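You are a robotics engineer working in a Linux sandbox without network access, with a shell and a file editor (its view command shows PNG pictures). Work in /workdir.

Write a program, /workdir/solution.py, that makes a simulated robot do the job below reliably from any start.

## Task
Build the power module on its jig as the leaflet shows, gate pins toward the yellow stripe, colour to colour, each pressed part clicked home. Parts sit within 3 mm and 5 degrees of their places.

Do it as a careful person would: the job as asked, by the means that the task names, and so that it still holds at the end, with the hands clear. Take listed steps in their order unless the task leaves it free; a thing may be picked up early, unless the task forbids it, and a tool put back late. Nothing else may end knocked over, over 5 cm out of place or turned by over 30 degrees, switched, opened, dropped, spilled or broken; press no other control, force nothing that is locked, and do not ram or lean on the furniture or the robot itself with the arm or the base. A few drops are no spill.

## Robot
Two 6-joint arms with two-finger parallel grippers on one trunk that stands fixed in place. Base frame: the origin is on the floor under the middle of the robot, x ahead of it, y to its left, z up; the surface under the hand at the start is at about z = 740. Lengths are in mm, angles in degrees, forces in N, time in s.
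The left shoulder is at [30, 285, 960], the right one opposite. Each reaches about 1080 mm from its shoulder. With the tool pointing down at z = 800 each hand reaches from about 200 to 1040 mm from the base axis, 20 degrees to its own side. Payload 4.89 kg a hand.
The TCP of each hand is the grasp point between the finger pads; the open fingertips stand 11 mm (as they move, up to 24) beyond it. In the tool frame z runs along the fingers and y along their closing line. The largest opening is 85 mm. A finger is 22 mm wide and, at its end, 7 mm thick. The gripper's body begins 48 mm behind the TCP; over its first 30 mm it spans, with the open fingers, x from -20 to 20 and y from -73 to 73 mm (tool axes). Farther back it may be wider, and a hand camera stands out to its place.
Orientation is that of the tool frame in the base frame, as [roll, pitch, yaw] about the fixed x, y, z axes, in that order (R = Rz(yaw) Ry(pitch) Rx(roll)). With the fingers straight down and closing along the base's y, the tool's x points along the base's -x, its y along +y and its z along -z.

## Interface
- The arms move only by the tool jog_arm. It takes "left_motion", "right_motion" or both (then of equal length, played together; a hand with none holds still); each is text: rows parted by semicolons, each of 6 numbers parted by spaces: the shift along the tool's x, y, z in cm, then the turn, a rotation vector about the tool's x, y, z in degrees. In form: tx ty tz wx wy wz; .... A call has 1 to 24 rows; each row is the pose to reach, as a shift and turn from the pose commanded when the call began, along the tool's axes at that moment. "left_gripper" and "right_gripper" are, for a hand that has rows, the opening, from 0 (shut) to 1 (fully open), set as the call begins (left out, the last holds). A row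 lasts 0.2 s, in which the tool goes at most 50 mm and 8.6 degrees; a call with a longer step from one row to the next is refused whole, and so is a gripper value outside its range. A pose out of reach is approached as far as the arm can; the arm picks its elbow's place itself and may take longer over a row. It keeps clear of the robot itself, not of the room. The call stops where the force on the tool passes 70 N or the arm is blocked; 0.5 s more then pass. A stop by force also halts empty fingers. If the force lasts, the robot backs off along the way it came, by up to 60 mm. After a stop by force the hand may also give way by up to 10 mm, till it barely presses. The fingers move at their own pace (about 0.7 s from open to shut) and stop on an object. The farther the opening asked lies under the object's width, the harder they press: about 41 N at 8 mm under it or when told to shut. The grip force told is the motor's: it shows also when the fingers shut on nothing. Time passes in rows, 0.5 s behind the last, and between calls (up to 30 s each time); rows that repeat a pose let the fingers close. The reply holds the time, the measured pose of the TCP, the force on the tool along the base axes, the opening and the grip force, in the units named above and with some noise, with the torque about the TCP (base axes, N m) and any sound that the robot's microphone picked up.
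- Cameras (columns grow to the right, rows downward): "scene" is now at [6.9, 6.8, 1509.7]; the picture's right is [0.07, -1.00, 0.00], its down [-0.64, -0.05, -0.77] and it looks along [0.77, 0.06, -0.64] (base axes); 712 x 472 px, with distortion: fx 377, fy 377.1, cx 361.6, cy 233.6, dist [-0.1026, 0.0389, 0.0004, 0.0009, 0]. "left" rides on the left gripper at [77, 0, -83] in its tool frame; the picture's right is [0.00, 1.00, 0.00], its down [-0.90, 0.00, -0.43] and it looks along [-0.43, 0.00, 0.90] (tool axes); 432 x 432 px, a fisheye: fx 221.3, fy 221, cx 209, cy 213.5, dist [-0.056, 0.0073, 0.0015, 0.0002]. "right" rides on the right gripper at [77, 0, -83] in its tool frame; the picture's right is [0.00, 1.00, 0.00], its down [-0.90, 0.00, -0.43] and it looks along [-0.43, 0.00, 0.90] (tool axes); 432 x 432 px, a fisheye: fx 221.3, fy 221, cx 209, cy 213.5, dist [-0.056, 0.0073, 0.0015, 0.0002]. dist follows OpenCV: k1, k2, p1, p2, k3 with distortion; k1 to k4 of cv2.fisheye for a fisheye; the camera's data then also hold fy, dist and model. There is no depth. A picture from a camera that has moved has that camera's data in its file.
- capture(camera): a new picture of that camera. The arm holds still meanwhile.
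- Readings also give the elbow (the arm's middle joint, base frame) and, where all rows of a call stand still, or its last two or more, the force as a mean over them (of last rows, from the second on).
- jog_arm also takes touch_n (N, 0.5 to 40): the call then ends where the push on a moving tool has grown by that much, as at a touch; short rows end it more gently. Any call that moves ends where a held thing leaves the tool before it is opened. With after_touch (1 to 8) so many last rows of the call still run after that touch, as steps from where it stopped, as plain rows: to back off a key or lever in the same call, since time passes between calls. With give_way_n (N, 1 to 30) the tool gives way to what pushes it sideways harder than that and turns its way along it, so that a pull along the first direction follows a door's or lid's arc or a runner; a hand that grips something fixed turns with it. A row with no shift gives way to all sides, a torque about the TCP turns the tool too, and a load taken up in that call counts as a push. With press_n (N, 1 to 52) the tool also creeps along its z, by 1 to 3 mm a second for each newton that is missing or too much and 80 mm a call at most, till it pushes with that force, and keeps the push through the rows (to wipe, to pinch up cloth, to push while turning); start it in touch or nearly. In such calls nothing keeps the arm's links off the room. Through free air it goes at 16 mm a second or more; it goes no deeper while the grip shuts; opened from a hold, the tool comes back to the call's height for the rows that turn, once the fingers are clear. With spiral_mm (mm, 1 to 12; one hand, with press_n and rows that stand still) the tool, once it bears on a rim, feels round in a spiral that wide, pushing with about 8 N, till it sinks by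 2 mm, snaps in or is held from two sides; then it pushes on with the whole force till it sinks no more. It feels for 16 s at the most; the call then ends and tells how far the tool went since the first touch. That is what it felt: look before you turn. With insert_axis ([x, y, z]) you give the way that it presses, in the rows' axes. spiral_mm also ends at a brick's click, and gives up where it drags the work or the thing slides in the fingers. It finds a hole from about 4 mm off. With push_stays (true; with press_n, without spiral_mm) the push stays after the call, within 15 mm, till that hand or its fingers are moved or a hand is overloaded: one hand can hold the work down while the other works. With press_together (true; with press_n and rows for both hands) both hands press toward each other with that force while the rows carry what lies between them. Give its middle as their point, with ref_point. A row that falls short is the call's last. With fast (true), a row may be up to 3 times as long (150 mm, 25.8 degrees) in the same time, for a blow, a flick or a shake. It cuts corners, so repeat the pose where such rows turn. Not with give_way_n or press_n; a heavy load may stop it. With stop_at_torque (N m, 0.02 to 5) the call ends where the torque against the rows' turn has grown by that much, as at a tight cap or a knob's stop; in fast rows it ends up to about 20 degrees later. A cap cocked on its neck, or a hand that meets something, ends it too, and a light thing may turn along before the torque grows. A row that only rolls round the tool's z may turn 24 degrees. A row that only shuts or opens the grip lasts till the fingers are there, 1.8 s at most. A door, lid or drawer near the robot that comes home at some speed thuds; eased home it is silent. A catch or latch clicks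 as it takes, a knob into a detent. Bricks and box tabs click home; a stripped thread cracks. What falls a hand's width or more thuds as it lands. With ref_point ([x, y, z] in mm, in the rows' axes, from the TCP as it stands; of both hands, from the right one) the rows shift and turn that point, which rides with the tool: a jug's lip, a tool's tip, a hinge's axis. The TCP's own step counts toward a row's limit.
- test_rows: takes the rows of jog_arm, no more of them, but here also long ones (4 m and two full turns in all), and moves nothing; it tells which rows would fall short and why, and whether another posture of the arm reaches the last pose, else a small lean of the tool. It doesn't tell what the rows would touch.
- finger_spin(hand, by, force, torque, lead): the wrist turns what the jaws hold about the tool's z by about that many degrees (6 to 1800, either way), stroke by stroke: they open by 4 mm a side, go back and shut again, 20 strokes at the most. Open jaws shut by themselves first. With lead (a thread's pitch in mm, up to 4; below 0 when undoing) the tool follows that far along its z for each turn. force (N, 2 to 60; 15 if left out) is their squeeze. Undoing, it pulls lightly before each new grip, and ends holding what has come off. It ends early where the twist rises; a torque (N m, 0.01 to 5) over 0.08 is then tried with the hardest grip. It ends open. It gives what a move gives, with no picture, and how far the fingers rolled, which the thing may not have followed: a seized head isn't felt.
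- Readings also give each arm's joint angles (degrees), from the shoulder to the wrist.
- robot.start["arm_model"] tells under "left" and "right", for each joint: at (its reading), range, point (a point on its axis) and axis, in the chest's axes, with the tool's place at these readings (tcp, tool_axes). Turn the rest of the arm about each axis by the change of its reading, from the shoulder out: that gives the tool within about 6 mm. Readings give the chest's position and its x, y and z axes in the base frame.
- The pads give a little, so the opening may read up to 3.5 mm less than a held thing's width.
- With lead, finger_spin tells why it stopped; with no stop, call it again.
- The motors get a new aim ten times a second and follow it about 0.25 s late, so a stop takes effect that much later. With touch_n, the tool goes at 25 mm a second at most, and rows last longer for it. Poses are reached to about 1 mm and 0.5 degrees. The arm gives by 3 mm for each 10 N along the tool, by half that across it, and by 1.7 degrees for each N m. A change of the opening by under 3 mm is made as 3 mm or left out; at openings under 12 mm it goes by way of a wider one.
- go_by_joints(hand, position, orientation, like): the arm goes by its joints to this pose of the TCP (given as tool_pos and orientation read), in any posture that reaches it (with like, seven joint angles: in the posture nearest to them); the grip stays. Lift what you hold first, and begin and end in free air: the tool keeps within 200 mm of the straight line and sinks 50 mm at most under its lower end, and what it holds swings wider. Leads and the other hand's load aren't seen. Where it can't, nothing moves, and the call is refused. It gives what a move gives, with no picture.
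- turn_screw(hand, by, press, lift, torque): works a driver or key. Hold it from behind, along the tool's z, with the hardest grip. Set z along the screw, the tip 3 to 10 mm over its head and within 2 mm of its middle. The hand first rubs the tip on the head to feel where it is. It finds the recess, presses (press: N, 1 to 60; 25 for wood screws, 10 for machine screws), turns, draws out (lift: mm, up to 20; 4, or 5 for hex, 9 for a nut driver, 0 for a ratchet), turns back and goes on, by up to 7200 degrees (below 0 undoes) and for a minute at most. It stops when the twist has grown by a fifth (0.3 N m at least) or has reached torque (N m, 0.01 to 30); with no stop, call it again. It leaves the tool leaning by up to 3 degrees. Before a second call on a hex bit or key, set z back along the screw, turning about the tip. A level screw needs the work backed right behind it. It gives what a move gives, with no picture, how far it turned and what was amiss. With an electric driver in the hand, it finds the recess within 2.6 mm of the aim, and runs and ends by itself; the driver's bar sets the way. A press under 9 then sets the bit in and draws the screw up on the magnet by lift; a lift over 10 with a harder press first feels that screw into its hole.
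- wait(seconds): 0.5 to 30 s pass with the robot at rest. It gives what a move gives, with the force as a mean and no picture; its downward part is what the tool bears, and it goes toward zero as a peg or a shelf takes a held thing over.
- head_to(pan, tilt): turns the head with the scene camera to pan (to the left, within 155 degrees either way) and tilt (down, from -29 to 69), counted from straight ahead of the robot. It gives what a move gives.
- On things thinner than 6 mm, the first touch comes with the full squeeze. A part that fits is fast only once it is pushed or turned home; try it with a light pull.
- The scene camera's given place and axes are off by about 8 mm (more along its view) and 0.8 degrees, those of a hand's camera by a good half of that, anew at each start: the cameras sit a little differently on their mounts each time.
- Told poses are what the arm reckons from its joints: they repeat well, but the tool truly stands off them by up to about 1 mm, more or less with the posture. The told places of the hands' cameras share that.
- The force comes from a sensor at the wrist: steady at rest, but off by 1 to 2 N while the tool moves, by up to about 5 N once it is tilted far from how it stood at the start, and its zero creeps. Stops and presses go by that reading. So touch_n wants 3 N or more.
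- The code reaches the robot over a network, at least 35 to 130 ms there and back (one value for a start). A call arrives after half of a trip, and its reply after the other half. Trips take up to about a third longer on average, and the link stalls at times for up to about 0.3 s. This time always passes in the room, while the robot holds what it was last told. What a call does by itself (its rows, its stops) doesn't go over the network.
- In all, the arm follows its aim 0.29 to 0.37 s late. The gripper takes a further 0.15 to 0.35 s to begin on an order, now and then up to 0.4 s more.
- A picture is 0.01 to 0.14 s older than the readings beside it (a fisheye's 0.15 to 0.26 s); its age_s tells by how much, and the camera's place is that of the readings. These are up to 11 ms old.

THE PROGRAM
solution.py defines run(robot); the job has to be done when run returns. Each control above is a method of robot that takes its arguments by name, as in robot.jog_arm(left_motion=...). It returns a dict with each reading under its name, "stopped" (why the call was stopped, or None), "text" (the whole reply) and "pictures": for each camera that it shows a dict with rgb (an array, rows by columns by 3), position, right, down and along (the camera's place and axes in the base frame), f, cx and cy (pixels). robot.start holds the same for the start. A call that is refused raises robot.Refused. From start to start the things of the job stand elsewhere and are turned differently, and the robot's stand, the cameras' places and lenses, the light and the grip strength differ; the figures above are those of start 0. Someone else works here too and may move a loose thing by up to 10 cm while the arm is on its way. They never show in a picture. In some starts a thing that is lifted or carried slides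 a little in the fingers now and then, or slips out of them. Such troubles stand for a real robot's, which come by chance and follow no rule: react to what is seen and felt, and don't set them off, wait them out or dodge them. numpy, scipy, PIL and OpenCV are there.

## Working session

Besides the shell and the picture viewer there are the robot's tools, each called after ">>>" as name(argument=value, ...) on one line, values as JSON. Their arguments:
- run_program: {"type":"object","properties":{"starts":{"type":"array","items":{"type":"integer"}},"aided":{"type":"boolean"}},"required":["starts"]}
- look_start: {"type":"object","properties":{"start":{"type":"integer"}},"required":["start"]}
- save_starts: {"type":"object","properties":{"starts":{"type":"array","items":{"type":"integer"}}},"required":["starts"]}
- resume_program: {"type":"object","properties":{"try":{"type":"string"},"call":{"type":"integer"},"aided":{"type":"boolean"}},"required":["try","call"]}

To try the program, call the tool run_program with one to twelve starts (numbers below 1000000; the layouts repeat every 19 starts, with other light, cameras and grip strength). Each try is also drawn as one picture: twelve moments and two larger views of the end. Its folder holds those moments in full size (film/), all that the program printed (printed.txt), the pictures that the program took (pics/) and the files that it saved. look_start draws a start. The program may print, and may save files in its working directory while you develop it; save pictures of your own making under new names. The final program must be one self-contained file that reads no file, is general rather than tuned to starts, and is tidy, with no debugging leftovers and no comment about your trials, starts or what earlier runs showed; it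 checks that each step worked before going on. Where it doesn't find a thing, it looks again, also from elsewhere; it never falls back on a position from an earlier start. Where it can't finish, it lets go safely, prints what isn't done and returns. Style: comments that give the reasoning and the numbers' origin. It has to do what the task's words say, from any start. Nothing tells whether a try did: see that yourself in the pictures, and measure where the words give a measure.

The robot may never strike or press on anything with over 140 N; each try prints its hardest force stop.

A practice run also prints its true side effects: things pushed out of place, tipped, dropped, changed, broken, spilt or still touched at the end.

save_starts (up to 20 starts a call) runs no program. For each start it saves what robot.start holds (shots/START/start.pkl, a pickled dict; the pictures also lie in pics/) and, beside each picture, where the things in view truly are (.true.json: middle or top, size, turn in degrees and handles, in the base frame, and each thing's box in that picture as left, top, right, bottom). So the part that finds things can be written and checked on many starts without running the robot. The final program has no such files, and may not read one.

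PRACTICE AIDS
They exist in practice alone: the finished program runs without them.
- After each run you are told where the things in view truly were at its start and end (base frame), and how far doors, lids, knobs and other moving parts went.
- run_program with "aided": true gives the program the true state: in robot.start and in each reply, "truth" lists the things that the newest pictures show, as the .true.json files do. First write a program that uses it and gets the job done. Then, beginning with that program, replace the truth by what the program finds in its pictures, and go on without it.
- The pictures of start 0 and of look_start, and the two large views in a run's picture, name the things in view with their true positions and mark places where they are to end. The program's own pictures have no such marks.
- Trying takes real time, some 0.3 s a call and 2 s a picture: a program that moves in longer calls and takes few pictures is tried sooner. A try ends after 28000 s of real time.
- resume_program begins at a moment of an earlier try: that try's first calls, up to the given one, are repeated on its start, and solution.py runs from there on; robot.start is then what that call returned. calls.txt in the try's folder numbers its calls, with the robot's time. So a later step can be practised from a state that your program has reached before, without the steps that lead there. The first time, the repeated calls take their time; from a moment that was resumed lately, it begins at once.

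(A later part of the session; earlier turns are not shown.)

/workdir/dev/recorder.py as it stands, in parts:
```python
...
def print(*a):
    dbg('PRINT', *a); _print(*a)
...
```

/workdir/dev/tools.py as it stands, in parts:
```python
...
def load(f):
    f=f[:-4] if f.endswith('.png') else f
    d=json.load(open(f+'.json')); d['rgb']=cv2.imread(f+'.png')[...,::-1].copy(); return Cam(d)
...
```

>>> run_program(starts=[131,132,133,134,135,136,137,138,139,142])

```text
start 131: the program ran to its end; ended at 1348 s after 684 calls; force stops 0; side effects: none; picture: runs/049_start131/film.png
truly, at the start (base frame, mm): module baseplate middle [930.0, 376.0, 754.0], turned -88.0 degrees; case frame middle [828.0, 377.0, 749.0], turned 87.0 degrees; die substrate middle [671.0, 447.0, 758.0], turned 104.0 degrees; die substrate middle [712.0, 116.0, 758.0], turned 167.0 degrees; die substrate middle [928.0, 64.0, 758.0], turned 15.0 degrees; corner bushing middle [657.0, 145.0, 747.0], turned -116.0 degrees; corner bushing middle [753.0, 50.0, 747.0], turned -160.0 degrees; corner bushing middle [850.0, -157.0, 747.0], turned -87.0 degrees; corner bushing middle [929.0, -320.0, 747.0], turned -12.0 degrees; gate pin header middle [966.0, -4.0, 743.0], turned 7.0 degrees; gate pin header middle [723.0, -154.0, 743.0], turned -50.0 degrees; gate pin header middle [783.0, -305.0, 743.0], turned 13.0 degrees; red supply terminal middle [814.0, -103.0, 759.0], turned -121.0 degrees; blue supply terminal middle [760.0, -79.0, 759.0], turned -79.0 degrees; module lid middle [998.0, -205.0, 755.0], turned -73.0 degrees; orange lug cover middle [678.0, 13.0, 745.0], turned -78.0 degrees
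truly, at the end (base frame, mm): case frame middle [820.0, 49.0, 770.0], turned -90.0 degrees; corner bushing middle [804.0, -39.0, 772.0], turned -24.0 degrees; corner bushing middle [836.0, -39.0, 772.0], turned 55.0 degrees; corner bushing middle [837.0, 137.0, 772.0], turned 115.0 degrees; corner bushing middle [805.0, 137.0, 772.0], turned 125.0 degrees; gate pin header middle [797.0, 8.0, 782.0], turned -90.0 degrees; gate pin header middle [797.0, 50.0, 782.0], turned -90.0 degrees; gate pin header middle [797.0, 92.0, 782.0], turned -90.0 degrees; red supply terminal middle [825.0, 117.0, 788.0], turned -90.0 degrees; blue supply terminal middle [825.0, -19.0, 788.0], turned 90.0 degrees; module lid middle [826.0, 49.0, 782.0], turned -90.0 degrees; orange lug cover middle [835.0, 91.0, 795.0], turned 90.0 degrees; green lug cover middle [835.0, 49.0, 795.0], turned -90.0 degrees; yellow lug cover middle [835.0, 7.0, 795.0], turned 90.0 degrees; shorting bar middle [797.0, 50.0, 794.0], turned 90.0 degrees
The module is built.

start 132: the program ran to its end; ended at 1303 s after 703 calls; force stops 0; side effects: none; picture: runs/049_start132/film.png
truly, at the start (base frame, mm): module baseplate middle [982.0, 323.0, 754.0], turned -80.0 degrees; case frame middle [884.0, 387.0, 749.0], turned -88.0 degrees; die substrate middle [822.0, 226.0, 758.0], turned 166.0 degrees; die substrate middle [731.0, 198.0, 758.0], turned 140.0 degrees; die substrate middle [728.0, 275.0, 758.0], turned -126.0 degrees; corner bushing middle [811.0, 415.0, 747.0], turned 12.0 degrees; corner bushing middle [712.0, 32.0, 747.0], turned 126.0 degrees; corner bushing middle [778.0, 85.0, 747.0], turned -110.0 degrees; gate pin header middle [736.0, 104.0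, 743.0], turned -51.0 degrees; gate pin header middle [810.0, -236.0, 743.0], turned 177.0 degrees; gate pin header middle [767.0, -222.0, 743.0], turned 93.0 degrees; red supply terminal middle [724.0, -100.0, 759.0], turned -54.0 degrees; blue supply terminal middle [825.0, -79.0, 759.0], turned -70.0 degrees; module lid middle [894.0, -188.0, 755.0], turned -84.0 degrees; orange lug cover middle [799.0, -292.0, 745.0], turned -71.0 degrees; green lug cover middle [702.0, -310.0, 745.0], turned 64.0 degrees
truly, at the end (base frame, mm): case frame middle [870.0, 50.0, 770.0], turned -90.0 degrees; corner bushing middle [854.0, 138.0, 772.0], turned -156.0 degrees; corner bushing middle [886.0, -38.0, 772.0], turned 66.0 degrees; corner bushing middle [886.0, 138.0, 772.0], turned 151.0 degrees; corner bushing middle [854.0, -38.0, 772.0], turned 58.0 degrees; gate pin header middle [847.0, 50.0, 782.0], turned -90.0 degrees; gate pin header middle [847.0, 92.0, 782.0], turned 90.0 degrees; gate pin header middle [847.0, 8.0, 782.0], turned 90.0 degrees; red supply terminal middle [874.0, 118.0, 788.0], turned 90.0 degrees; blue supply terminal middle [874.0, -18.0, 788.0], turned 90.0 degrees; module lid middle [876.0, 50.0, 782.0], turned -90.0 degrees; orange lug cover middle [885.0, 92.0, 795.0], turned -90.0 degrees; green lug cover middle [884.0, 50.0, 795.0], turned 90.0 degrees; yellow lug cover middle [884.0, 8.0, 795.0], turned -91.0 degrees; shorting bar middle [847.0, 50.0, 794.0], turned -90.0 degrees
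the frame does not lie as it seemed to
The module is built.

start 133: the program ran to its end; ended at 1423 s after 738 calls; force stops 0; side effects: none; picture: runs/049_start133/film.png
truly, at the start (base frame, mm): module baseplate middle [913.0, 289.0, 754.0], turned -87.0 degrees; case frame middle [813.0, 197.0, 749.0], turned 96.0 degrees; die substrate middle [683.0, 438.0, 758.0], turned 170.0 degrees; die substrate middle [722.0, 284.0, 758.0], turned -38.0 degrees; die substrate middle [668.0, -7.0, 758.0], turned 166.0 degrees; corner bushing middle [751.0, -63.0, 747.0], turned -153.0 degrees; corner bushing middle [686.0, -175.0, 747.0], turned -27.0 degrees; gate pin header middle [935.0, -116.0, 743.0], turned 177.0 degrees; gate pin header middle [627.0, -441.0, 743.0], turned -7.0 degrees; gate pin header middle [880.0, -479.0, 743.0], turned 52.0 degrees; red supply terminal middle [788.0, -199.0, 759.0], turned -103.0 degrees; blue supply terminal middle [698.0, -300.0, 759.0], turned -75.0 degrees; module lid middle [890.0, -351.0, 755.0], turned -126.0 degrees; orange lug cover middle [690.0, -240.0, 745.0], turned -156.0 degrees; green lug cover middle [906.0, -163.0, 745.0], turned 105.0 degrees; yellow lug cover middle [871.0, -250.0, 745.0], turned 134.0 degrees
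truly, at the end (base frame, mm): module baseplate middle [820.0, -50.0, 760.0], turned 90.0 degrees; case frame middle [820.0, -50.0, 770.0], turned -90.0 degrees; die substrate middle [825.0, -92.0, 781.0], turned -90.0 degrees; die substrate middle [825.0, -8.0, 781.0], turned -90.0 degrees; die substrate middle [825.0, -50.0, 781.0], turned -90.0 degrees; corner bushing middle [836.0, -138.0, 772.0], turned 140.0 degrees; corner bushing middle [836.0, 38.0, 772.0], turned 145.0 degrees; corner bushing middle [804.0, 38.0, 772.0], turned -34.0 degrees; corner bushing middle [804.0, -138.0, 772.0], turned 55.0 degrees; gate pin header middle [797.0, -92.0, 782.0], turned -90.0 degrees; gate pin header middle [797.0, -8.0, 782.0], turned -90.0 degrees; gate pin header middle [797.0, -50.0, 782.0], turned -90.0 degrees; red supply terminal middle [825.0, 18.0, 788.0], turned -90.0 degrees; blue supply terminal middle [825.0, -118.0, 788.0], turned 90.0 degrees; module lid middle [826.0, -50.0, 782.0], turned -90.0 degrees; orange lug cover middle [835.0, -8.0, 795.0], turned 90.0 degrees
the frame does not lie as it seemed to
The module is built.

start 134: the program ran to its end; ended at 1178 s after 655 calls; force stops 0; side effects: none; picture: runs/049_start134/film.png
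truly, at the start (base frame, mm): module baseplate middle [917.0, 311.0, 754.0], turned -88.0 degrees; case frame middle [750.0, 203.0, 749.0], turned 17.0 degrees; die substrate middle [727.0, 382.0, 758.0], turned -105.0 degrees; die substrate middle [659.0, 38.0, 758.0], turned -171.0 degrees; die substrate middle [806.0, 343.0, 758.0], turned 29.0 degrees; corner bushing middle [887.0, 117.0, 747.0], turned -163.0 degrees; corner bushing middle [960.0, 107.0, 747.0], turned 72.0 degrees; corner bushing middle [733.0, -104.0, 747.0], turned 78.0 degrees; corner bushing middle [707.0, 102.0, 747.0], turned -56.0 degrees; gate pin header middle [868.0, -224.0, 743.0], turned 13.0 degrees; gate pin header middle [689.0, -251.0, 743.0], turned 149.0 degrees; gate pin header middle [685.0, -144.0, 743.0], turned 42.0 degrees; red supply terminal middle [635.0, -101.0, 759.0], turned -104.0 degrees; blue supply terminal middle [858.0, -180.0, 759.0], turned -115.0 degrees; module lid middle [871.0, -328.0, 755.0], turned -91.0 degrees; orange lug cover middle [758.0, -153.0, 745.0], turned 6.0 degrees
truly, at the end (base frame, mm): module baseplate middle [820.0, 0.0, 760.0], turned 90.0 degrees; case frame middle [821.0, 0.0, 770.0], turned -90.0 degrees; die substrate middle [825.0, 42.0, 781.0], turned -90.0 degrees; die substrate middle [825.0, -42.0, 781.0], turned -89.0 degrees; die substrate middle [825.0, 0.0, 781.0], turned -90.0 degrees; corner bushing middle [805.0, -88.0, 772.0], turned 6.0 degrees; corner bushing middle [805.0, 88.0, 772.0], turned -35.0 degrees; corner bushing middle [837.0, -88.0, 772.0], turned 41.0 degrees; corner bushing middle [837.0, 88.0, 772.0], turned 121.0 degrees; gate pin header middle [798.0, -42.0, 782.0], turned -90.0 degrees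; gate pin header middle [798.0, 42.0, 782.0], turned -90.0 degrees; gate pin header middle [798.0, 0.0, 782.0], turned -90.0 degrees; red supply terminal middle [825.0, 68.0, 788.0], turned 90.0 degrees; blue supply terminal middle [825.0, -68.0, 788.0], turned -90.0 degrees; module lid middle [827.0, 0.0, 782.0], turned -90.0 degrees; orange lug cover middle [835.0, 42.0, 795.0], turned -90.0 degrees
The module is built.

start 135: the program ran to its end; ended at 1264 s after 664 calls; force stops 0; side effects: none; picture: runs/049_start135/film.png
truly, at the start (base frame, mm): module baseplate middle [944.0, 327.0, 754.0], turned -119.0 degrees; case frame middle [807.0, 311.0, 749.0], turned 84.0 degrees; die substrate middle [703.0, 429.0, 758.0], turned -159.0 degrees; die substrate middle [744.0, 160.0, 758.0], turned -17.0 degrees; die substrate middle [689.0, 22.0, 758.0], turned 97.0 degrees; corner bushing middle [678.0, 290.0, 747.0], turned -63.0 degrees; corner bushing middle [707.0, -56.0, 747.0], turned 149.0 degrees; corner bushing middle [742.0, -154.0, 747.0], turned -112.0 degrees; corner bushing middle [747.0, -47.0, 747.0], turned 94.0 degrees; gate pin header middle [869.0, -497.0, 743.0], turned -51.0 degrees; gate pin header middle [713.0, -309.0, 743.0], turned 79.0 degrees; gate pin header middle [822.0, -328.0, 743.0], turned 47.0 degrees; red supply terminal middle [798.0, -133.0, 759.0], turned -94.0 degrees; blue supply terminal middle [666.0, -203.0, 759.0], turned -109.0 degrees; module lid middle [916.0, -257.0, 755.0], turned -102.0 degrees; orange lug cover middle [650.0, -413.0, 745.0], turned 136.0 degrees
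truly, at the end (base frame, mm): case frame middle [820.0, 0.0, 770.0], turned -90.0 degrees; corner bushing middle [804.0, -88.0, 772.0], turned 128.0 degrees; corner bushing middle [805.0, 88.0, 772.0], turned 90.0 degrees; corner bushing middle [837.0, 88.0, 772.0], turned -24.0 degrees; corner bushing middle [836.0, -88.0, 772.0], turned 9.0 degrees; gate pin header middle [797.0, 42.0, 782.0], turned -89.0 degrees; gate pin header middle [797.0, 0.0, 782.0], turned -90.0 degrees; gate pin header middle [797.0, -42.0, 782.0], turned -90.0 degrees; red supply terminal middle [825.0, 68.0, 788.0], turned -90.0 degrees; blue supply terminal middle [825.0, -68.0, 788.0], turned 90.0 degrees; module lid middle [826.0, 0.0, 782.0], turned -90.0 degrees; orange lug cover middle [835.0, 42.0, 795.0], turned -89.0 degrees; green lug cover middle [835.0, 0.0, 795.0], turned -90.0 degrees; yellow lug cover middle [835.0, -42.0, 795.0], turned -90.0 degrees; shorting bar middle [797.0, 0.0, 794.0], turned 91.0 degrees
The module is built.

start 136: the program ran to its end; ended at 1396 s after 718 calls; force stops 0; side effects: none; picture: runs/049_start136/film.png
truly, at the start (base frame, mm): module baseplate middle [917.0, 354.0, 754.0], turned -89.0 degrees; case frame middle [728.0, 331.0, 749.0], turned 101.0 degrees; die substrate middle [938.0, 144.0, 758.0], turned -152.0 degrees; die substrate middle [649.0, 489.0, 758.0], turned 151.0 degrees; die substrate middle [735.0, 180.0, 758.0], turned 1.0 degrees; corner bushing middle [824.0, 266.0, 747.0], turned -93.0 degrees; corner bushing middle [723.0, -124.0, 747.0], turned -98.0 degrees; corner bushing middle [624.0, 215.0, 747.0], turned 168.0 degrees; gate pin header middle [947.0, 27.0, 743.0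], turned 150.0 degrees; gate pin header middle [789.0, -120.0, 743.0], turned 128.0 degrees; gate pin header middle [964.0, -62.0, 743.0], turned 175.0 degrees; red supply terminal middle [861.0, -119.0, 759.0], turned -128.0 degrees; blue supply terminal middle [887.0, -150.0, 759.0], turned -92.0 degrees; module lid middle [943.0, -193.0, 755.0], turned -97.0 degrees; orange lug cover middle [664.0, -215.0, 745.0], turned 66.0 degrees; green lug cover middle [639.0, -321.0, 745.0], turned -122.0 degrees
truly, at the end (base frame, mm): case frame middle [820.0, 50.0, 770.0], turned -90.0 degrees; corner bushing middle [804.0, -38.0, 772.0], turned 4.0 degrees; corner bushing middle [836.0, -38.0, 772.0], turned 4.0 degrees; corner bushing middle [836.0, 138.0, 772.0], turned 69.0 degrees; corner bushing middle [804.0, 138.0, 772.0], turned -30.0 degrees; gate pin header middle [797.0, 92.0, 782.0], turned -90.0 degrees; gate pin header middle [797.0, 50.0, 782.0], turned -90.0 degrees; gate pin header middle [797.0, 8.0, 782.0], turned -90.0 degrees; red supply terminal middle [824.0, 118.0, 788.0], turned 91.0 degrees; blue supply terminal middle [824.0, -18.0, 788.0], turned -90.0 degrees; module lid middle [826.0, 50.0, 782.0], turned -90.0 degrees; orange lug cover middle [834.0, 92.0, 795.0], turned -90.0 degrees; green lug cover middle [834.0, 50.0, 795.0], turned 90.0 degrees; yellow lug cover middle [834.0, 8.0, 795.0], turned -90.0 degrees; shorting bar middle [797.0, 50.0, 794.0], turned -90.0 degrees
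The module is built.

start 137: the program ran to its end; ended at 1511 s after 762 calls; force stops 1, the hardest at 70 N; side effects: none; picture: runs/049_start137/film.png
truly, at the start (base frame, mm): module baseplate middle [903.0, 242.0, 754.0], turned -96.0 degrees; case frame middle [776.0, 243.0, 749.0], turned -64.0 degrees; die substrate middle [654.0, 203.0, 758.0], turned 173.0 degrees; die substrate middle [739.0, 417.0, 758.0], turned 170.0 degrees; die substrate middle [682.0, -105.0, 758.0], turned -44.0 degrees; corner bushing middle [757.0, -134.0, 747.0], turned -12.0 degrees; corner bushing middle [656.0, 80.0, 747.0], turned 61.0 degrees; gate pin header middle [770.0, -261.0, 743.0], turned 85.0 degrees; gate pin header middle [658.0, -470.0, 743.0], turned 27.0 degrees; gate pin header middle [744.0, -92.0, 743.0], turned 168.0 degrees; red supply terminal middle [842.0, -247.0, 759.0], turned -116.0 degrees; blue supply terminal middle [762.0, -301.0, 759.0], turned -76.0 degrees; module lid middle [937.0, -335.0, 755.0], turned -66.0 degrees; orange lug cover middle [931.0, -475.0, 745.0], turned 97.0 degrees; green lug cover middle [918.0, -104.0, 745.0], turned -176.0 degrees; yellow lug cover middle [837.0, -393.0, 745.0], turned -36.0 degrees
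truly, at the end (base frame, mm): case frame middle [821.0, -51.0, 770.0], turned -90.0 degrees; corner bushing middle [805.0, 37.0, 772.0], turned 118.0 degrees; corner bushing middle [805.0, -139.0, 772.0], turned 57.0 degrees; corner bushing middle [837.0, -139.0, 772.0], turned 124.0 degrees; gate pin header middle [798.0, -93.0, 782.0], turned 90.0 degrees; gate pin header middle [798.0, -9.0, 782.0], turned -90.0 degrees; gate pin header middle [798.0, -51.0, 782.0], turned -90.0 degrees; red supply terminal middle [825.0, 17.0, 788.0], turned 90.0 degrees; blue supply terminal middle [825.0, -119.0, 788.0], turned 90.0 degrees; module lid middle [827.0, -51.0, 782.0], turned -90.0 degrees; orange lug cover middle [835.0, -9.0, 795.0], turned 90.0 degrees; green lug cover middle [835.0, -51.0, 795.0], turned -90.0 degrees; yellow lug cover middle [835.0, -93.0, 795.0], turned 90.0 degrees; shorting bar middle [798.0, -51.0, 794.0], turned 90.0 degrees
the bushing slipped out of the fingers
the header slipped out of the fingers
the yellow cover slipped out of the fingers
The module is built.

start 138: the program ran to its end; ended at 1246 s after 664 calls; force stops 0; side effects: none; picture: runs/049_start138/film.png
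truly, at the start (base frame, mm): module baseplate middle [873.0, 336.0, 754.0], turned -88.0 degrees; case frame middle [787.0, 311.0, 749.0], turned -96.0 degrees; die substrate middle [810.0, 479.0, 758.0], turned 173.0 degrees; die substrate middle [735.0, 487.0, 758.0], turned -86.0 degrees; die substrate middle [689.0, -80.0, 758.0], turned 78.0 degrees; corner bushing middle [835.0, 180.0, 747.0], turned 115.0 degrees; corner bushing middle [914.0, 90.0, 747.0], turned -46.0 degrees; corner bushing middle [697.0, 306.0, 747.0], turned -144.0 degrees; corner bushing middle [631.0, 95.0, 747.0], turned 44.0 degrees; gate pin header middle [941.0, 30.0, 743.0], turned 147.0 degrees; gate pin header middle [704.0, -234.0, 743.0], turned 79.0 degrees; gate pin header middle [941.0, -242.0, 743.0], turned -71.0 degrees; red supply terminal middle [749.0, -99.0, 759.0], turned -129.0 degrees; blue supply terminal middle [667.0, -130.0, 759.0], turned -88.0 degrees; module lid middle [863.0, -282.0, 755.0], turned -85.0 degrees; orange lug cover middle [845.0, -130.0, 745.0], turned -38.0 degrees
truly, at the end (base frame, mm): case frame middle [820.0, 50.0, 770.0], turned -90.0 degrees; corner bushing middle [837.0, -38.0, 772.0], turned 62.0 degrees; corner bushing middle [804.0, 138.0, 772.0], turned -29.0 degrees; corner bushing middle [836.0, 138.0, 772.0], turned 30.0 degrees; corner bushing middle [805.0, -38.0, 772.0], turned 21.0 degrees; gate pin header middle [797.0, 8.0, 782.0], turned -90.0 degrees; gate pin header middle [797.0, 50.0, 782.0], turned -90.0 degrees; gate pin header middle [797.0, 92.0, 782.0], turned -90.0 degrees; red supply terminal middle [825.0, 118.0, 788.0], turned 90.0 degrees; blue supply terminal middle [825.0, -18.0, 788.0],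 turned 90.0 degrees; module lid middle [826.0, 50.0, 782.0], turned -90.0 degrees; orange lug cover middle [835.0, 92.0, 795.0], turned -90.0 degrees; green lug cover middle [835.0, 50.0, 795.0], turned -90.0 degrees; yellow lug cover middle [835.0, 8.0, 795.0], turned -90.0 degrees; shorting bar middle [797.0, 50.0, 794.0], turned -90.0 degrees
The module is built.

start 139: the program ran to its end; ended at 1222 s after 649 calls; force stops 0; side effects: none; picture: runs/049_start139/film.png
truly, at the start (base frame, mm): module baseplate middle [901.0, 368.0, 754.0], turned -107.0 degrees; case frame middle [800.0, 390.0, 749.0], turned -90.0 degrees; die substrate middle [773.0, 554.0, 758.0], turned 138.0 degrees; die substrate middle [929.0, 127.0, 758.0], turned -76.0 degrees; die substrate middle [651.0, 354.0, 758.0], turned 13.0 degrees; corner bushing middle [743.0, 39.0, 747.0], turned 13.0 degrees; corner bushing middle [680.0, -178.0, 747.0], turned -24.0 degrees; corner bushing middle [738.0, 300.0, 747.0], turned 148.0 degrees; corner bushing middle [678.0, -7.0, 747.0], turned -113.0 degrees; gate pin header middle [726.0, 189.0, 743.0], turned -88.0 degrees; gate pin header middle [738.0, -253.0, 743.0], turned 150.0 degrees; gate pin header middle [694.0, -101.0, 743.0], turned 146.0 degrees; red supply terminal middle [789.0, -114.0, 759.0], turned -114.0 degrees; blue supply terminal middle [779.0, -59.0, 759.0], turned -62.0 degrees; module lid middle [909.0, -65.0, 755.0], turned -95.0 degrees; orange lug cover middle [844.0, -89.0, 745.0], turned -71.0 degrees
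truly, at the end (base frame, mm): case frame middle [820.0, 100.0, 770.0], turned -90.0 degrees; corner bushing middle [836.0, 12.0, 772.0], turned 24.0 degrees; corner bushing middle [804.0, 12.0, 772.0], turned 154.0 degrees; corner bushing middle [836.0, 188.0, 772.0], turned -38.0 degrees; corner bushing middle [804.0, 188.0, 772.0], turned -36.0 degrees; gate pin header middle [797.0, 100.0, 782.0], turned -90.0 degrees; gate pin header middle [797.0, 58.0, 782.0], turned -90.0 degrees; gate pin header middle [797.0, 142.0, 782.0], turned -90.0 degrees; red supply terminal middle [824.0, 168.0, 788.0], turned 90.0 degrees; blue supply terminal middle [824.0, 32.0, 788.0], turned 91.0 degrees; module lid middle [826.0, 100.0, 782.0], turned -90.0 degrees; orange lug cover middle [834.0, 142.0, 795.0], turned 90.0 degrees; green lug cover middle [834.0, 100.0, 795.0], turned -90.0 degrees; yellow lug cover middle [834.0, 58.0, 795.0], turned -90.0 degrees; shorting bar middle [797.0, 100.0, 794.0], turned 90.0 degrees
The module is built.

start 142: the program ran to its end; ended at 1279 s after 670 calls; force stops 0; side effects: none; picture: runs/049_start142/film.png
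truly, at the start (base frame, mm): module baseplate middle [928.0, 373.0, 754.0], turned -61.0 degrees; case frame middle [760.0, 313.0, 749.0], turned -80.0 degrees; die substrate middle [669.0, 277.0, 758.0], turned 15.0 degrees; die substrate middle [930.0, 521.0, 758.0], turned -161.0 degrees; die substrate middle [734.0, 82.0, 758.0], turned 14.0 degrees; corner bushing middle [699.0, -38.0, 747.0], turned 131.0 degrees; corner bushing middle [652.0, 404.0, 747.0], turned 89.0 degrees; corner bushing middle [861.0, 222.0, 747.0], turned -105.0 degrees; corner bushing middle [639.0, 9.0, 747.0], turned 89.0 degrees; gate pin header middle [660.0, 194.0, 743.0], turned 51.0 degrees; gate pin header middle [1045.0, -216.0, 743.0], turned -7.0 degrees; gate pin header middle [703.0, 24.0, 743.0], turned -92.0 degrees; red supply terminal middle [660.0, -113.0, 759.0], turned -78.0 degrees; blue supply terminal middle [800.0, -79.0, 759.0], turned -74.0 degrees; module lid middle [926.0, -215.0, 755.0], turned -92.0 degrees; orange lug cover middle [862.0, -155.0, 745.0], turned -162.0 degrees
truly, at the end (base frame, mm): case frame middle [821.0, 50.0, 770.0], turned -90.0 degrees; corner bushing middle [837.0, 138.0, 772.0], turned 35.0 degrees; corner bushing middle [837.0, -38.0, 772.0], turned 145.0 degrees; corner bushing middle [805.0, 138.0, 772.0], turned -25.0 degrees; corner bushing middle [805.0, -38.0, 772.0], turned 157.0 degrees; gate pin header middle [798.0, 50.0, 782.0], turned -90.0 degrees; gate pin header middle [798.0, 8.0, 782.0], turned 90.0 degrees; gate pin header middle [798.0, 92.0, 782.0], turned 90.0 degrees; red supply terminal middle [825.0, 118.0, 788.0], turned 91.0 degrees; blue supply terminal middle [825.0, -18.0, 788.0], turned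 -90.0 degrees; module lid middle [827.0, 50.0, 782.0], turned -90.0 degrees; orange lug cover middle [835.0, 92.0, 795.0], turned -90.0 degrees; green lug cover middle [835.0, 50.0, 795.0], turned 90.0 degrees; yellow lug cover middle [835.0, 8.0, 795.0], turned -90.0 degrees; shorting bar middle [798.0, 50.0, 794.0], turned -90.0 degrees
the blue terminal is no longer where it was
the header has to be pushed into the open first
The module is built.
```

```bash
cd /workdir; md5sum solution.py; ls runs/049_start137; ls runs/049_start137/pics | tail -12; cat runs/049_start137/printed.txt; ls runs/049_start137/film
```

```text
c42b9da2aebf6ccde09c2a252df2e821  solution.py
calls.txt
film
film.png
pics
printed.txt
solution.py
778_right.json
778_right.png
785_right.json
785_right.png
798_left.json
798_left.png
800_left.json
800_left.png
806_left.json
806_left.png
818_right.json
818_right.png
the bushing slipped out of the fingers
the header slipped out of the fingers
the yellow cover slipped out of the fingers
The module is built.
00_0s.png
01_34s.png
02_79s.png
03_152s.png
04_243s.png
05_342s.png
06_532s.png
07_732s.png
08_950s.png
09_1112s.png
10_1305s.png
11_1511s.png
```

View /workdir/runs/049_start137/pics/818_right.png

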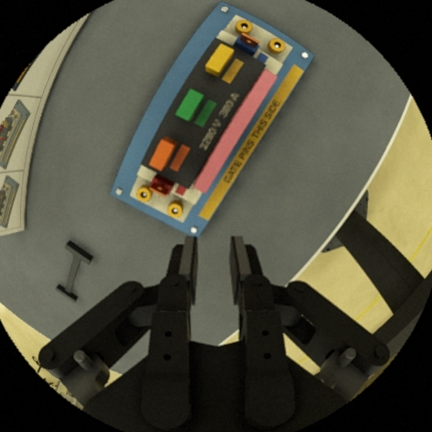

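View /workdir/runs/049_start137/film.png

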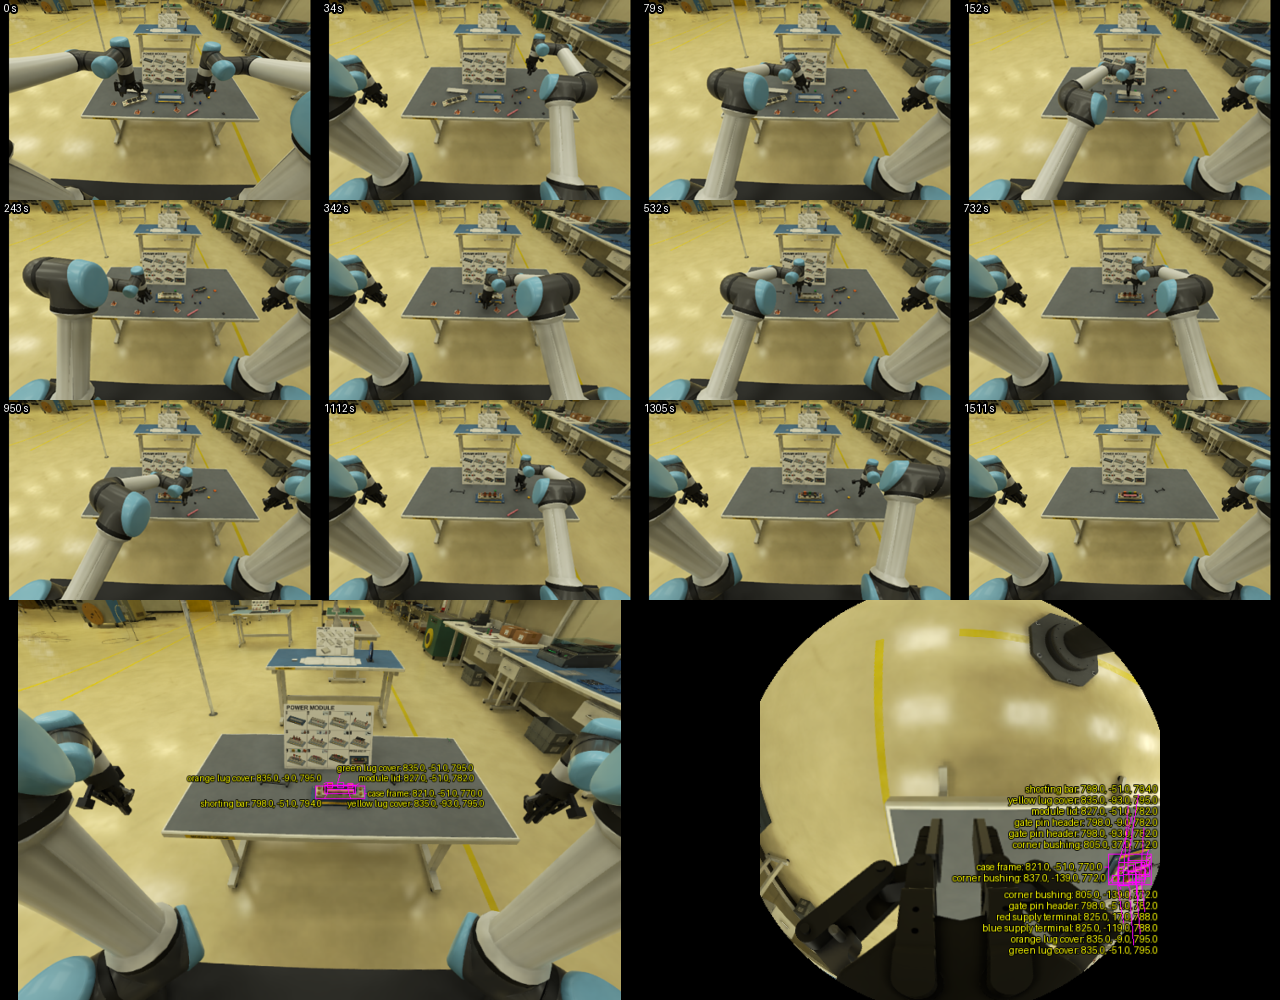

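```bash
cd /workdir; cat runs/049_start137/pics/818_right.json; echo; head -5 runs/049_start137/calls.txt; grep -n -i "stop\|force" runs/049_start137/calls.txt | head; wc -l runs/049_start137/calls.txt
cat > /tmp/m137.py <<'E'
import json, numpy as np, cv2
d='runs/049_start137/pics/'
c=json.load(open(d+'818_right.json')); im=cv2.imread(d+'818_right.png')
R=np.array([c['right'],c['down'],c['along']]); p=np.array(c['position'])
K=np.array([[c['f'],0,c['cx']],[0,c.get('fy',c['f']),c['cy']],[0,0,1]]); D=np.array(c['dist'])
def pr(P):
    Q=(np.array(P,float)-p)@R.T
    return cv2.fisheye.projectPoints(Q.reshape(-1,1,3),np.zeros(3),np.zeros(3),K,D)[0].reshape(-1,2)
S=10; tiles=[]
for x,y in [(837,37),(805,37),(837,-139),(805,-139)]:
    a=np.linspace(0,6.28,40)
    u=pr([[x,y,780]])[0]; u0=np.round(u).astype(int)-18
    t=cv2.resize(im[u0[1]:u0[1]+36,u0[0]:u0[0]+36],None,fx=S,fy=S,interpolation=cv2.INTER_CUBIC)
    q=((u-u0+.5)*S).astype(int); cv2.drawMarker(t,tuple(int(v) for v in q),(255,0,255),0,20,1)
    print(x,y,u,'mm/px',np.linalg.norm(np.array([x,y,780])-p)/c['f'])
    tiles.append(t)
cv2.imwrite('/tmp/b137.png',np.hstack(tiles))
E
python3 /tmp/m137.py
```

```text
{"position": [816.7, -51.7, 953.7], "right": [-0.8668, -0.4986, 0.003], "down": [-0.4486, 0.7824, 0.432], "along": [-0.2178, 0.3731, -0.9018], "f": 221.3, "cx": 209.0, "cy": 213.5, "fy": 221.0, "dist": [-0.056, 0.0073, 0.0015, 0.0002], "model": "fisheye", "age_s": 0.227}
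1 3.1 s jog_arm
2 5.7 s jog_arm
3 5.8 s capture
4 8.1 s jog_arm
5 8.2 s capture
762 runs/049_start137/calls.txt
837 37 [137.75901354 196.67207606] mm/px 0.8860843371761692
805 37 [169.66436951 213.05626951] mm/px 0.8829077578177427
837 -139 [240.83708985  22.75560948] mm/px 0.8832407257791287
805 -139 [275.06109141  42.08835419] mm/px 0.8800538823848597
```

View /tmp/b137.png

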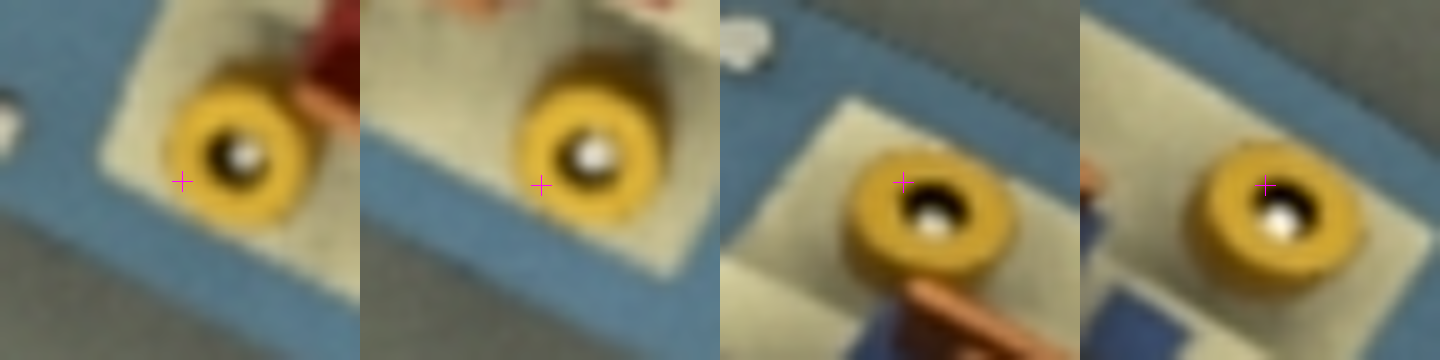

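```bash
cd /workdir; cat dev/build.sh; cat dev/m2.py; cat dev/d.sh; dev/build.sh dev/m2.py; md5sum solution.py; grep -n "press_n" solution.py
```

```text
#!/bin/bash
# usage: dev/build.sh [main.py]  -> solution.py (with recorder, unless main is "final")
cd /workdir
python - "$@" <<'P'
import sys,glob
parts=[open(f).read().rstrip('\n') for f in sorted(glob.glob('src/*.py'))]
if sys.argv[1:]!=['final']:
    parts+=[open(f).read().rstrip('\n') for f in sys.argv[1:]]+[open('dev/recorder.py').read().rstrip('\n')]
else:
    import ast
    for k,text in enumerate(parts):
        gone={n for node in ast.walk(ast.parse(text)) if isinstance(node,ast.Expr) and isinstance(node.value,ast.Call) and getattr(node.value.func,'id','')=='dbg' for n in range(node.lineno,node.end_lineno+1)}
        parts[k]='\n'.join(l for n,l in enumerate(text.split('\n'),1) if n not in gone)
open('solution.py','w').write('\n\n\n'.join(parts)+'\n')
P
python -c "compile(open('/workdir/solution.py').read(),'s','exec')" && wc -l solution.py
def extra(r): return [l for l in r['text'].split('\n') if not l.startswith(('time','left_','right_','chest','head pan','left joints','right joints'))]
def snapshot(b, n):
    sc = b.scene; ref = lambda x: (KINDS.index(x.shape) if x.shape in KINDS else -1, x.T) if isinstance(x.shape, Kind) else (tuple(x.shape.high), x.T)
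    _pk.dump(dict(n=n, call=len(_REC.log) - 1, hands=[(h.mounts, h.mount_error) for h in b.hands], outline=sc.outline,
        **{k: [ref(x) for x in getattr(sc, k)] for k in ('module', 'loose', 'props', 'strays')}, easel=(tuple(sc.easel.shape.high-(20,0,0)), sc.easel.T@shift(20,0,0))), open('snap%s.pkl' % n, 'wb'))
_fit_part, _locate = Builder.fit_part, Scene.locate
_B = []
def _fp(b, seat):
    n = SEATS.index(seat); _B[:] = [b, n]
    if n == 0: dbg('missing', [k.name for k in KINDS if b.scene.missing(k)])
    snapshot(b, n); dbg('=====', n, seat.kind.name); _fit_part(b, seat)
def _lo(sc, kind, views, middle, reach, *a):
    n = len(_REC.log) - 1; snapshot(_B[0], 'L%d' % n); dbg('survey', KINDS.index(kind), len(views), middle, reach)
    return _locate(sc, kind, views, middle, reach, *a)
Builder.fit_part, Scene.locate = _fp, _lo
#!/bin/bash
# compact dbg: d.sh run from to [extra grep -v args]
r=$1; a=$2; b=$3; shift 3
awk -v a=$a -v b=$b '{n=substr($1,2)+0; if(n>=a && n<=b) print}' /workdir/runs/$r/dbg.txt | grep -v -e '  rival' "$@" | cut -d' ' -f1,3- | sed 's/  */ /g; s/\[ /[/g; s/ \]/]/g; s/-\?0\. /0 /g; s/-\?0\.\]/0]/g; s/^\[//' | cut -c1-150
2222 solution.py
a52446dd2652a321c51035f2da0e9883  solution.py
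981:        share = 1 if reply['stopped'] or 'press_n' in options or distance(poses[-1], self.T) > 2.5 else 1 / 3
2005:                hand.jog([hand.aim] * 3, press_n=9, spiral_mm=3)
2034:                hand.jog([hand.aim] * 8, press_n=force)
```

>>> run_program(starts=[137])

```text
start 137: the program ran to its end; ended at 1605 s after 813 calls; force stops 0; side effects: none; picture: runs/050_start137/film.png
truly, at the start (base frame, mm): module baseplate middle [903.0, 242.0, 754.0], turned -96.0 degrees; case frame middle [776.0, 243.0, 749.0], turned -64.0 degrees; die substrate middle [654.0, 203.0, 758.0], turned 173.0 degrees; die substrate middle [739.0, 417.0, 758.0], turned 170.0 degrees; die substrate middle [682.0, -105.0, 758.0], turned -44.0 degrees; corner bushing middle [757.0, -134.0, 747.0], turned -12.0 degrees; corner bushing middle [656.0, 80.0, 747.0], turned 61.0 degrees; gate pin header middle [770.0, -261.0, 743.0], turned 85.0 degrees; gate pin header middle [658.0, -470.0, 743.0], turned 27.0 degrees; gate pin header middle [744.0, -92.0, 743.0], turned 168.0 degrees; red supply terminal middle [842.0, -247.0, 759.0], turned -116.0 degrees; blue supply terminal middle [762.0, -301.0, 759.0], turned -76.0 degrees; module lid middle [937.0, -335.0, 755.0], turned -66.0 degrees; orange lug cover middle [931.0, -475.0, 745.0], turned 97.0 degrees; green lug cover middle [918.0, -104.0, 745.0], turned -176.0 degrees; yellow lug cover middle [837.0, -393.0, 745.0], turned -36.0 degrees
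truly, at the end (base frame, mm): case frame middle [820.0, -50.0, 770.0], turned -90.0 degrees; corner bushing middle [804.0, 38.0, 772.0], turned 25.0 degrees; corner bushing middle [804.0, -138.0, 772.0], turned 58.0 degrees; corner bushing middle [836.0, -138.0, 772.0], turned -26.0 degrees; gate pin header middle [797.0, -92.0, 782.0], turned 90.0 degrees; gate pin header middle [797.0, -8.0, 782.0], turned -90.0 degrees; gate pin header middle [797.0, -50.0, 782.0], turned -90.0 degrees; red supply terminal middle [825.0, 18.0, 788.0], turned 90.0 degrees; blue supply terminal middle [825.0, -118.0, 788.0], turned 90.0 degrees; module lid middle [826.0, -50.0, 782.0], turned -90.0 degrees; orange lug cover middle [834.0, -8.0, 795.0], turned 90.0 degrees; green lug cover middle [835.0, -50.0, 795.0], turned -90.0 degrees; yellow lug cover middle [835.0, -92.0, 795.0], turned -90.0 degrees; shorting bar middle [797.0, -50.0, 794.0], turned 91.0 degrees
the substrate slipped out of the fingers
the header slipped out of the fingers
the header slipped out of the fingers
the header slipped out of the fingers
the right arm stopped on its way: stopped in row 1 (right hand): the held thing left the tool; the commanded pose is now the measured one
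the header slipped out of the fingers
the header is no longer where it was
the header is no longer where it was
the header is no longer where it was
The module is built.
```

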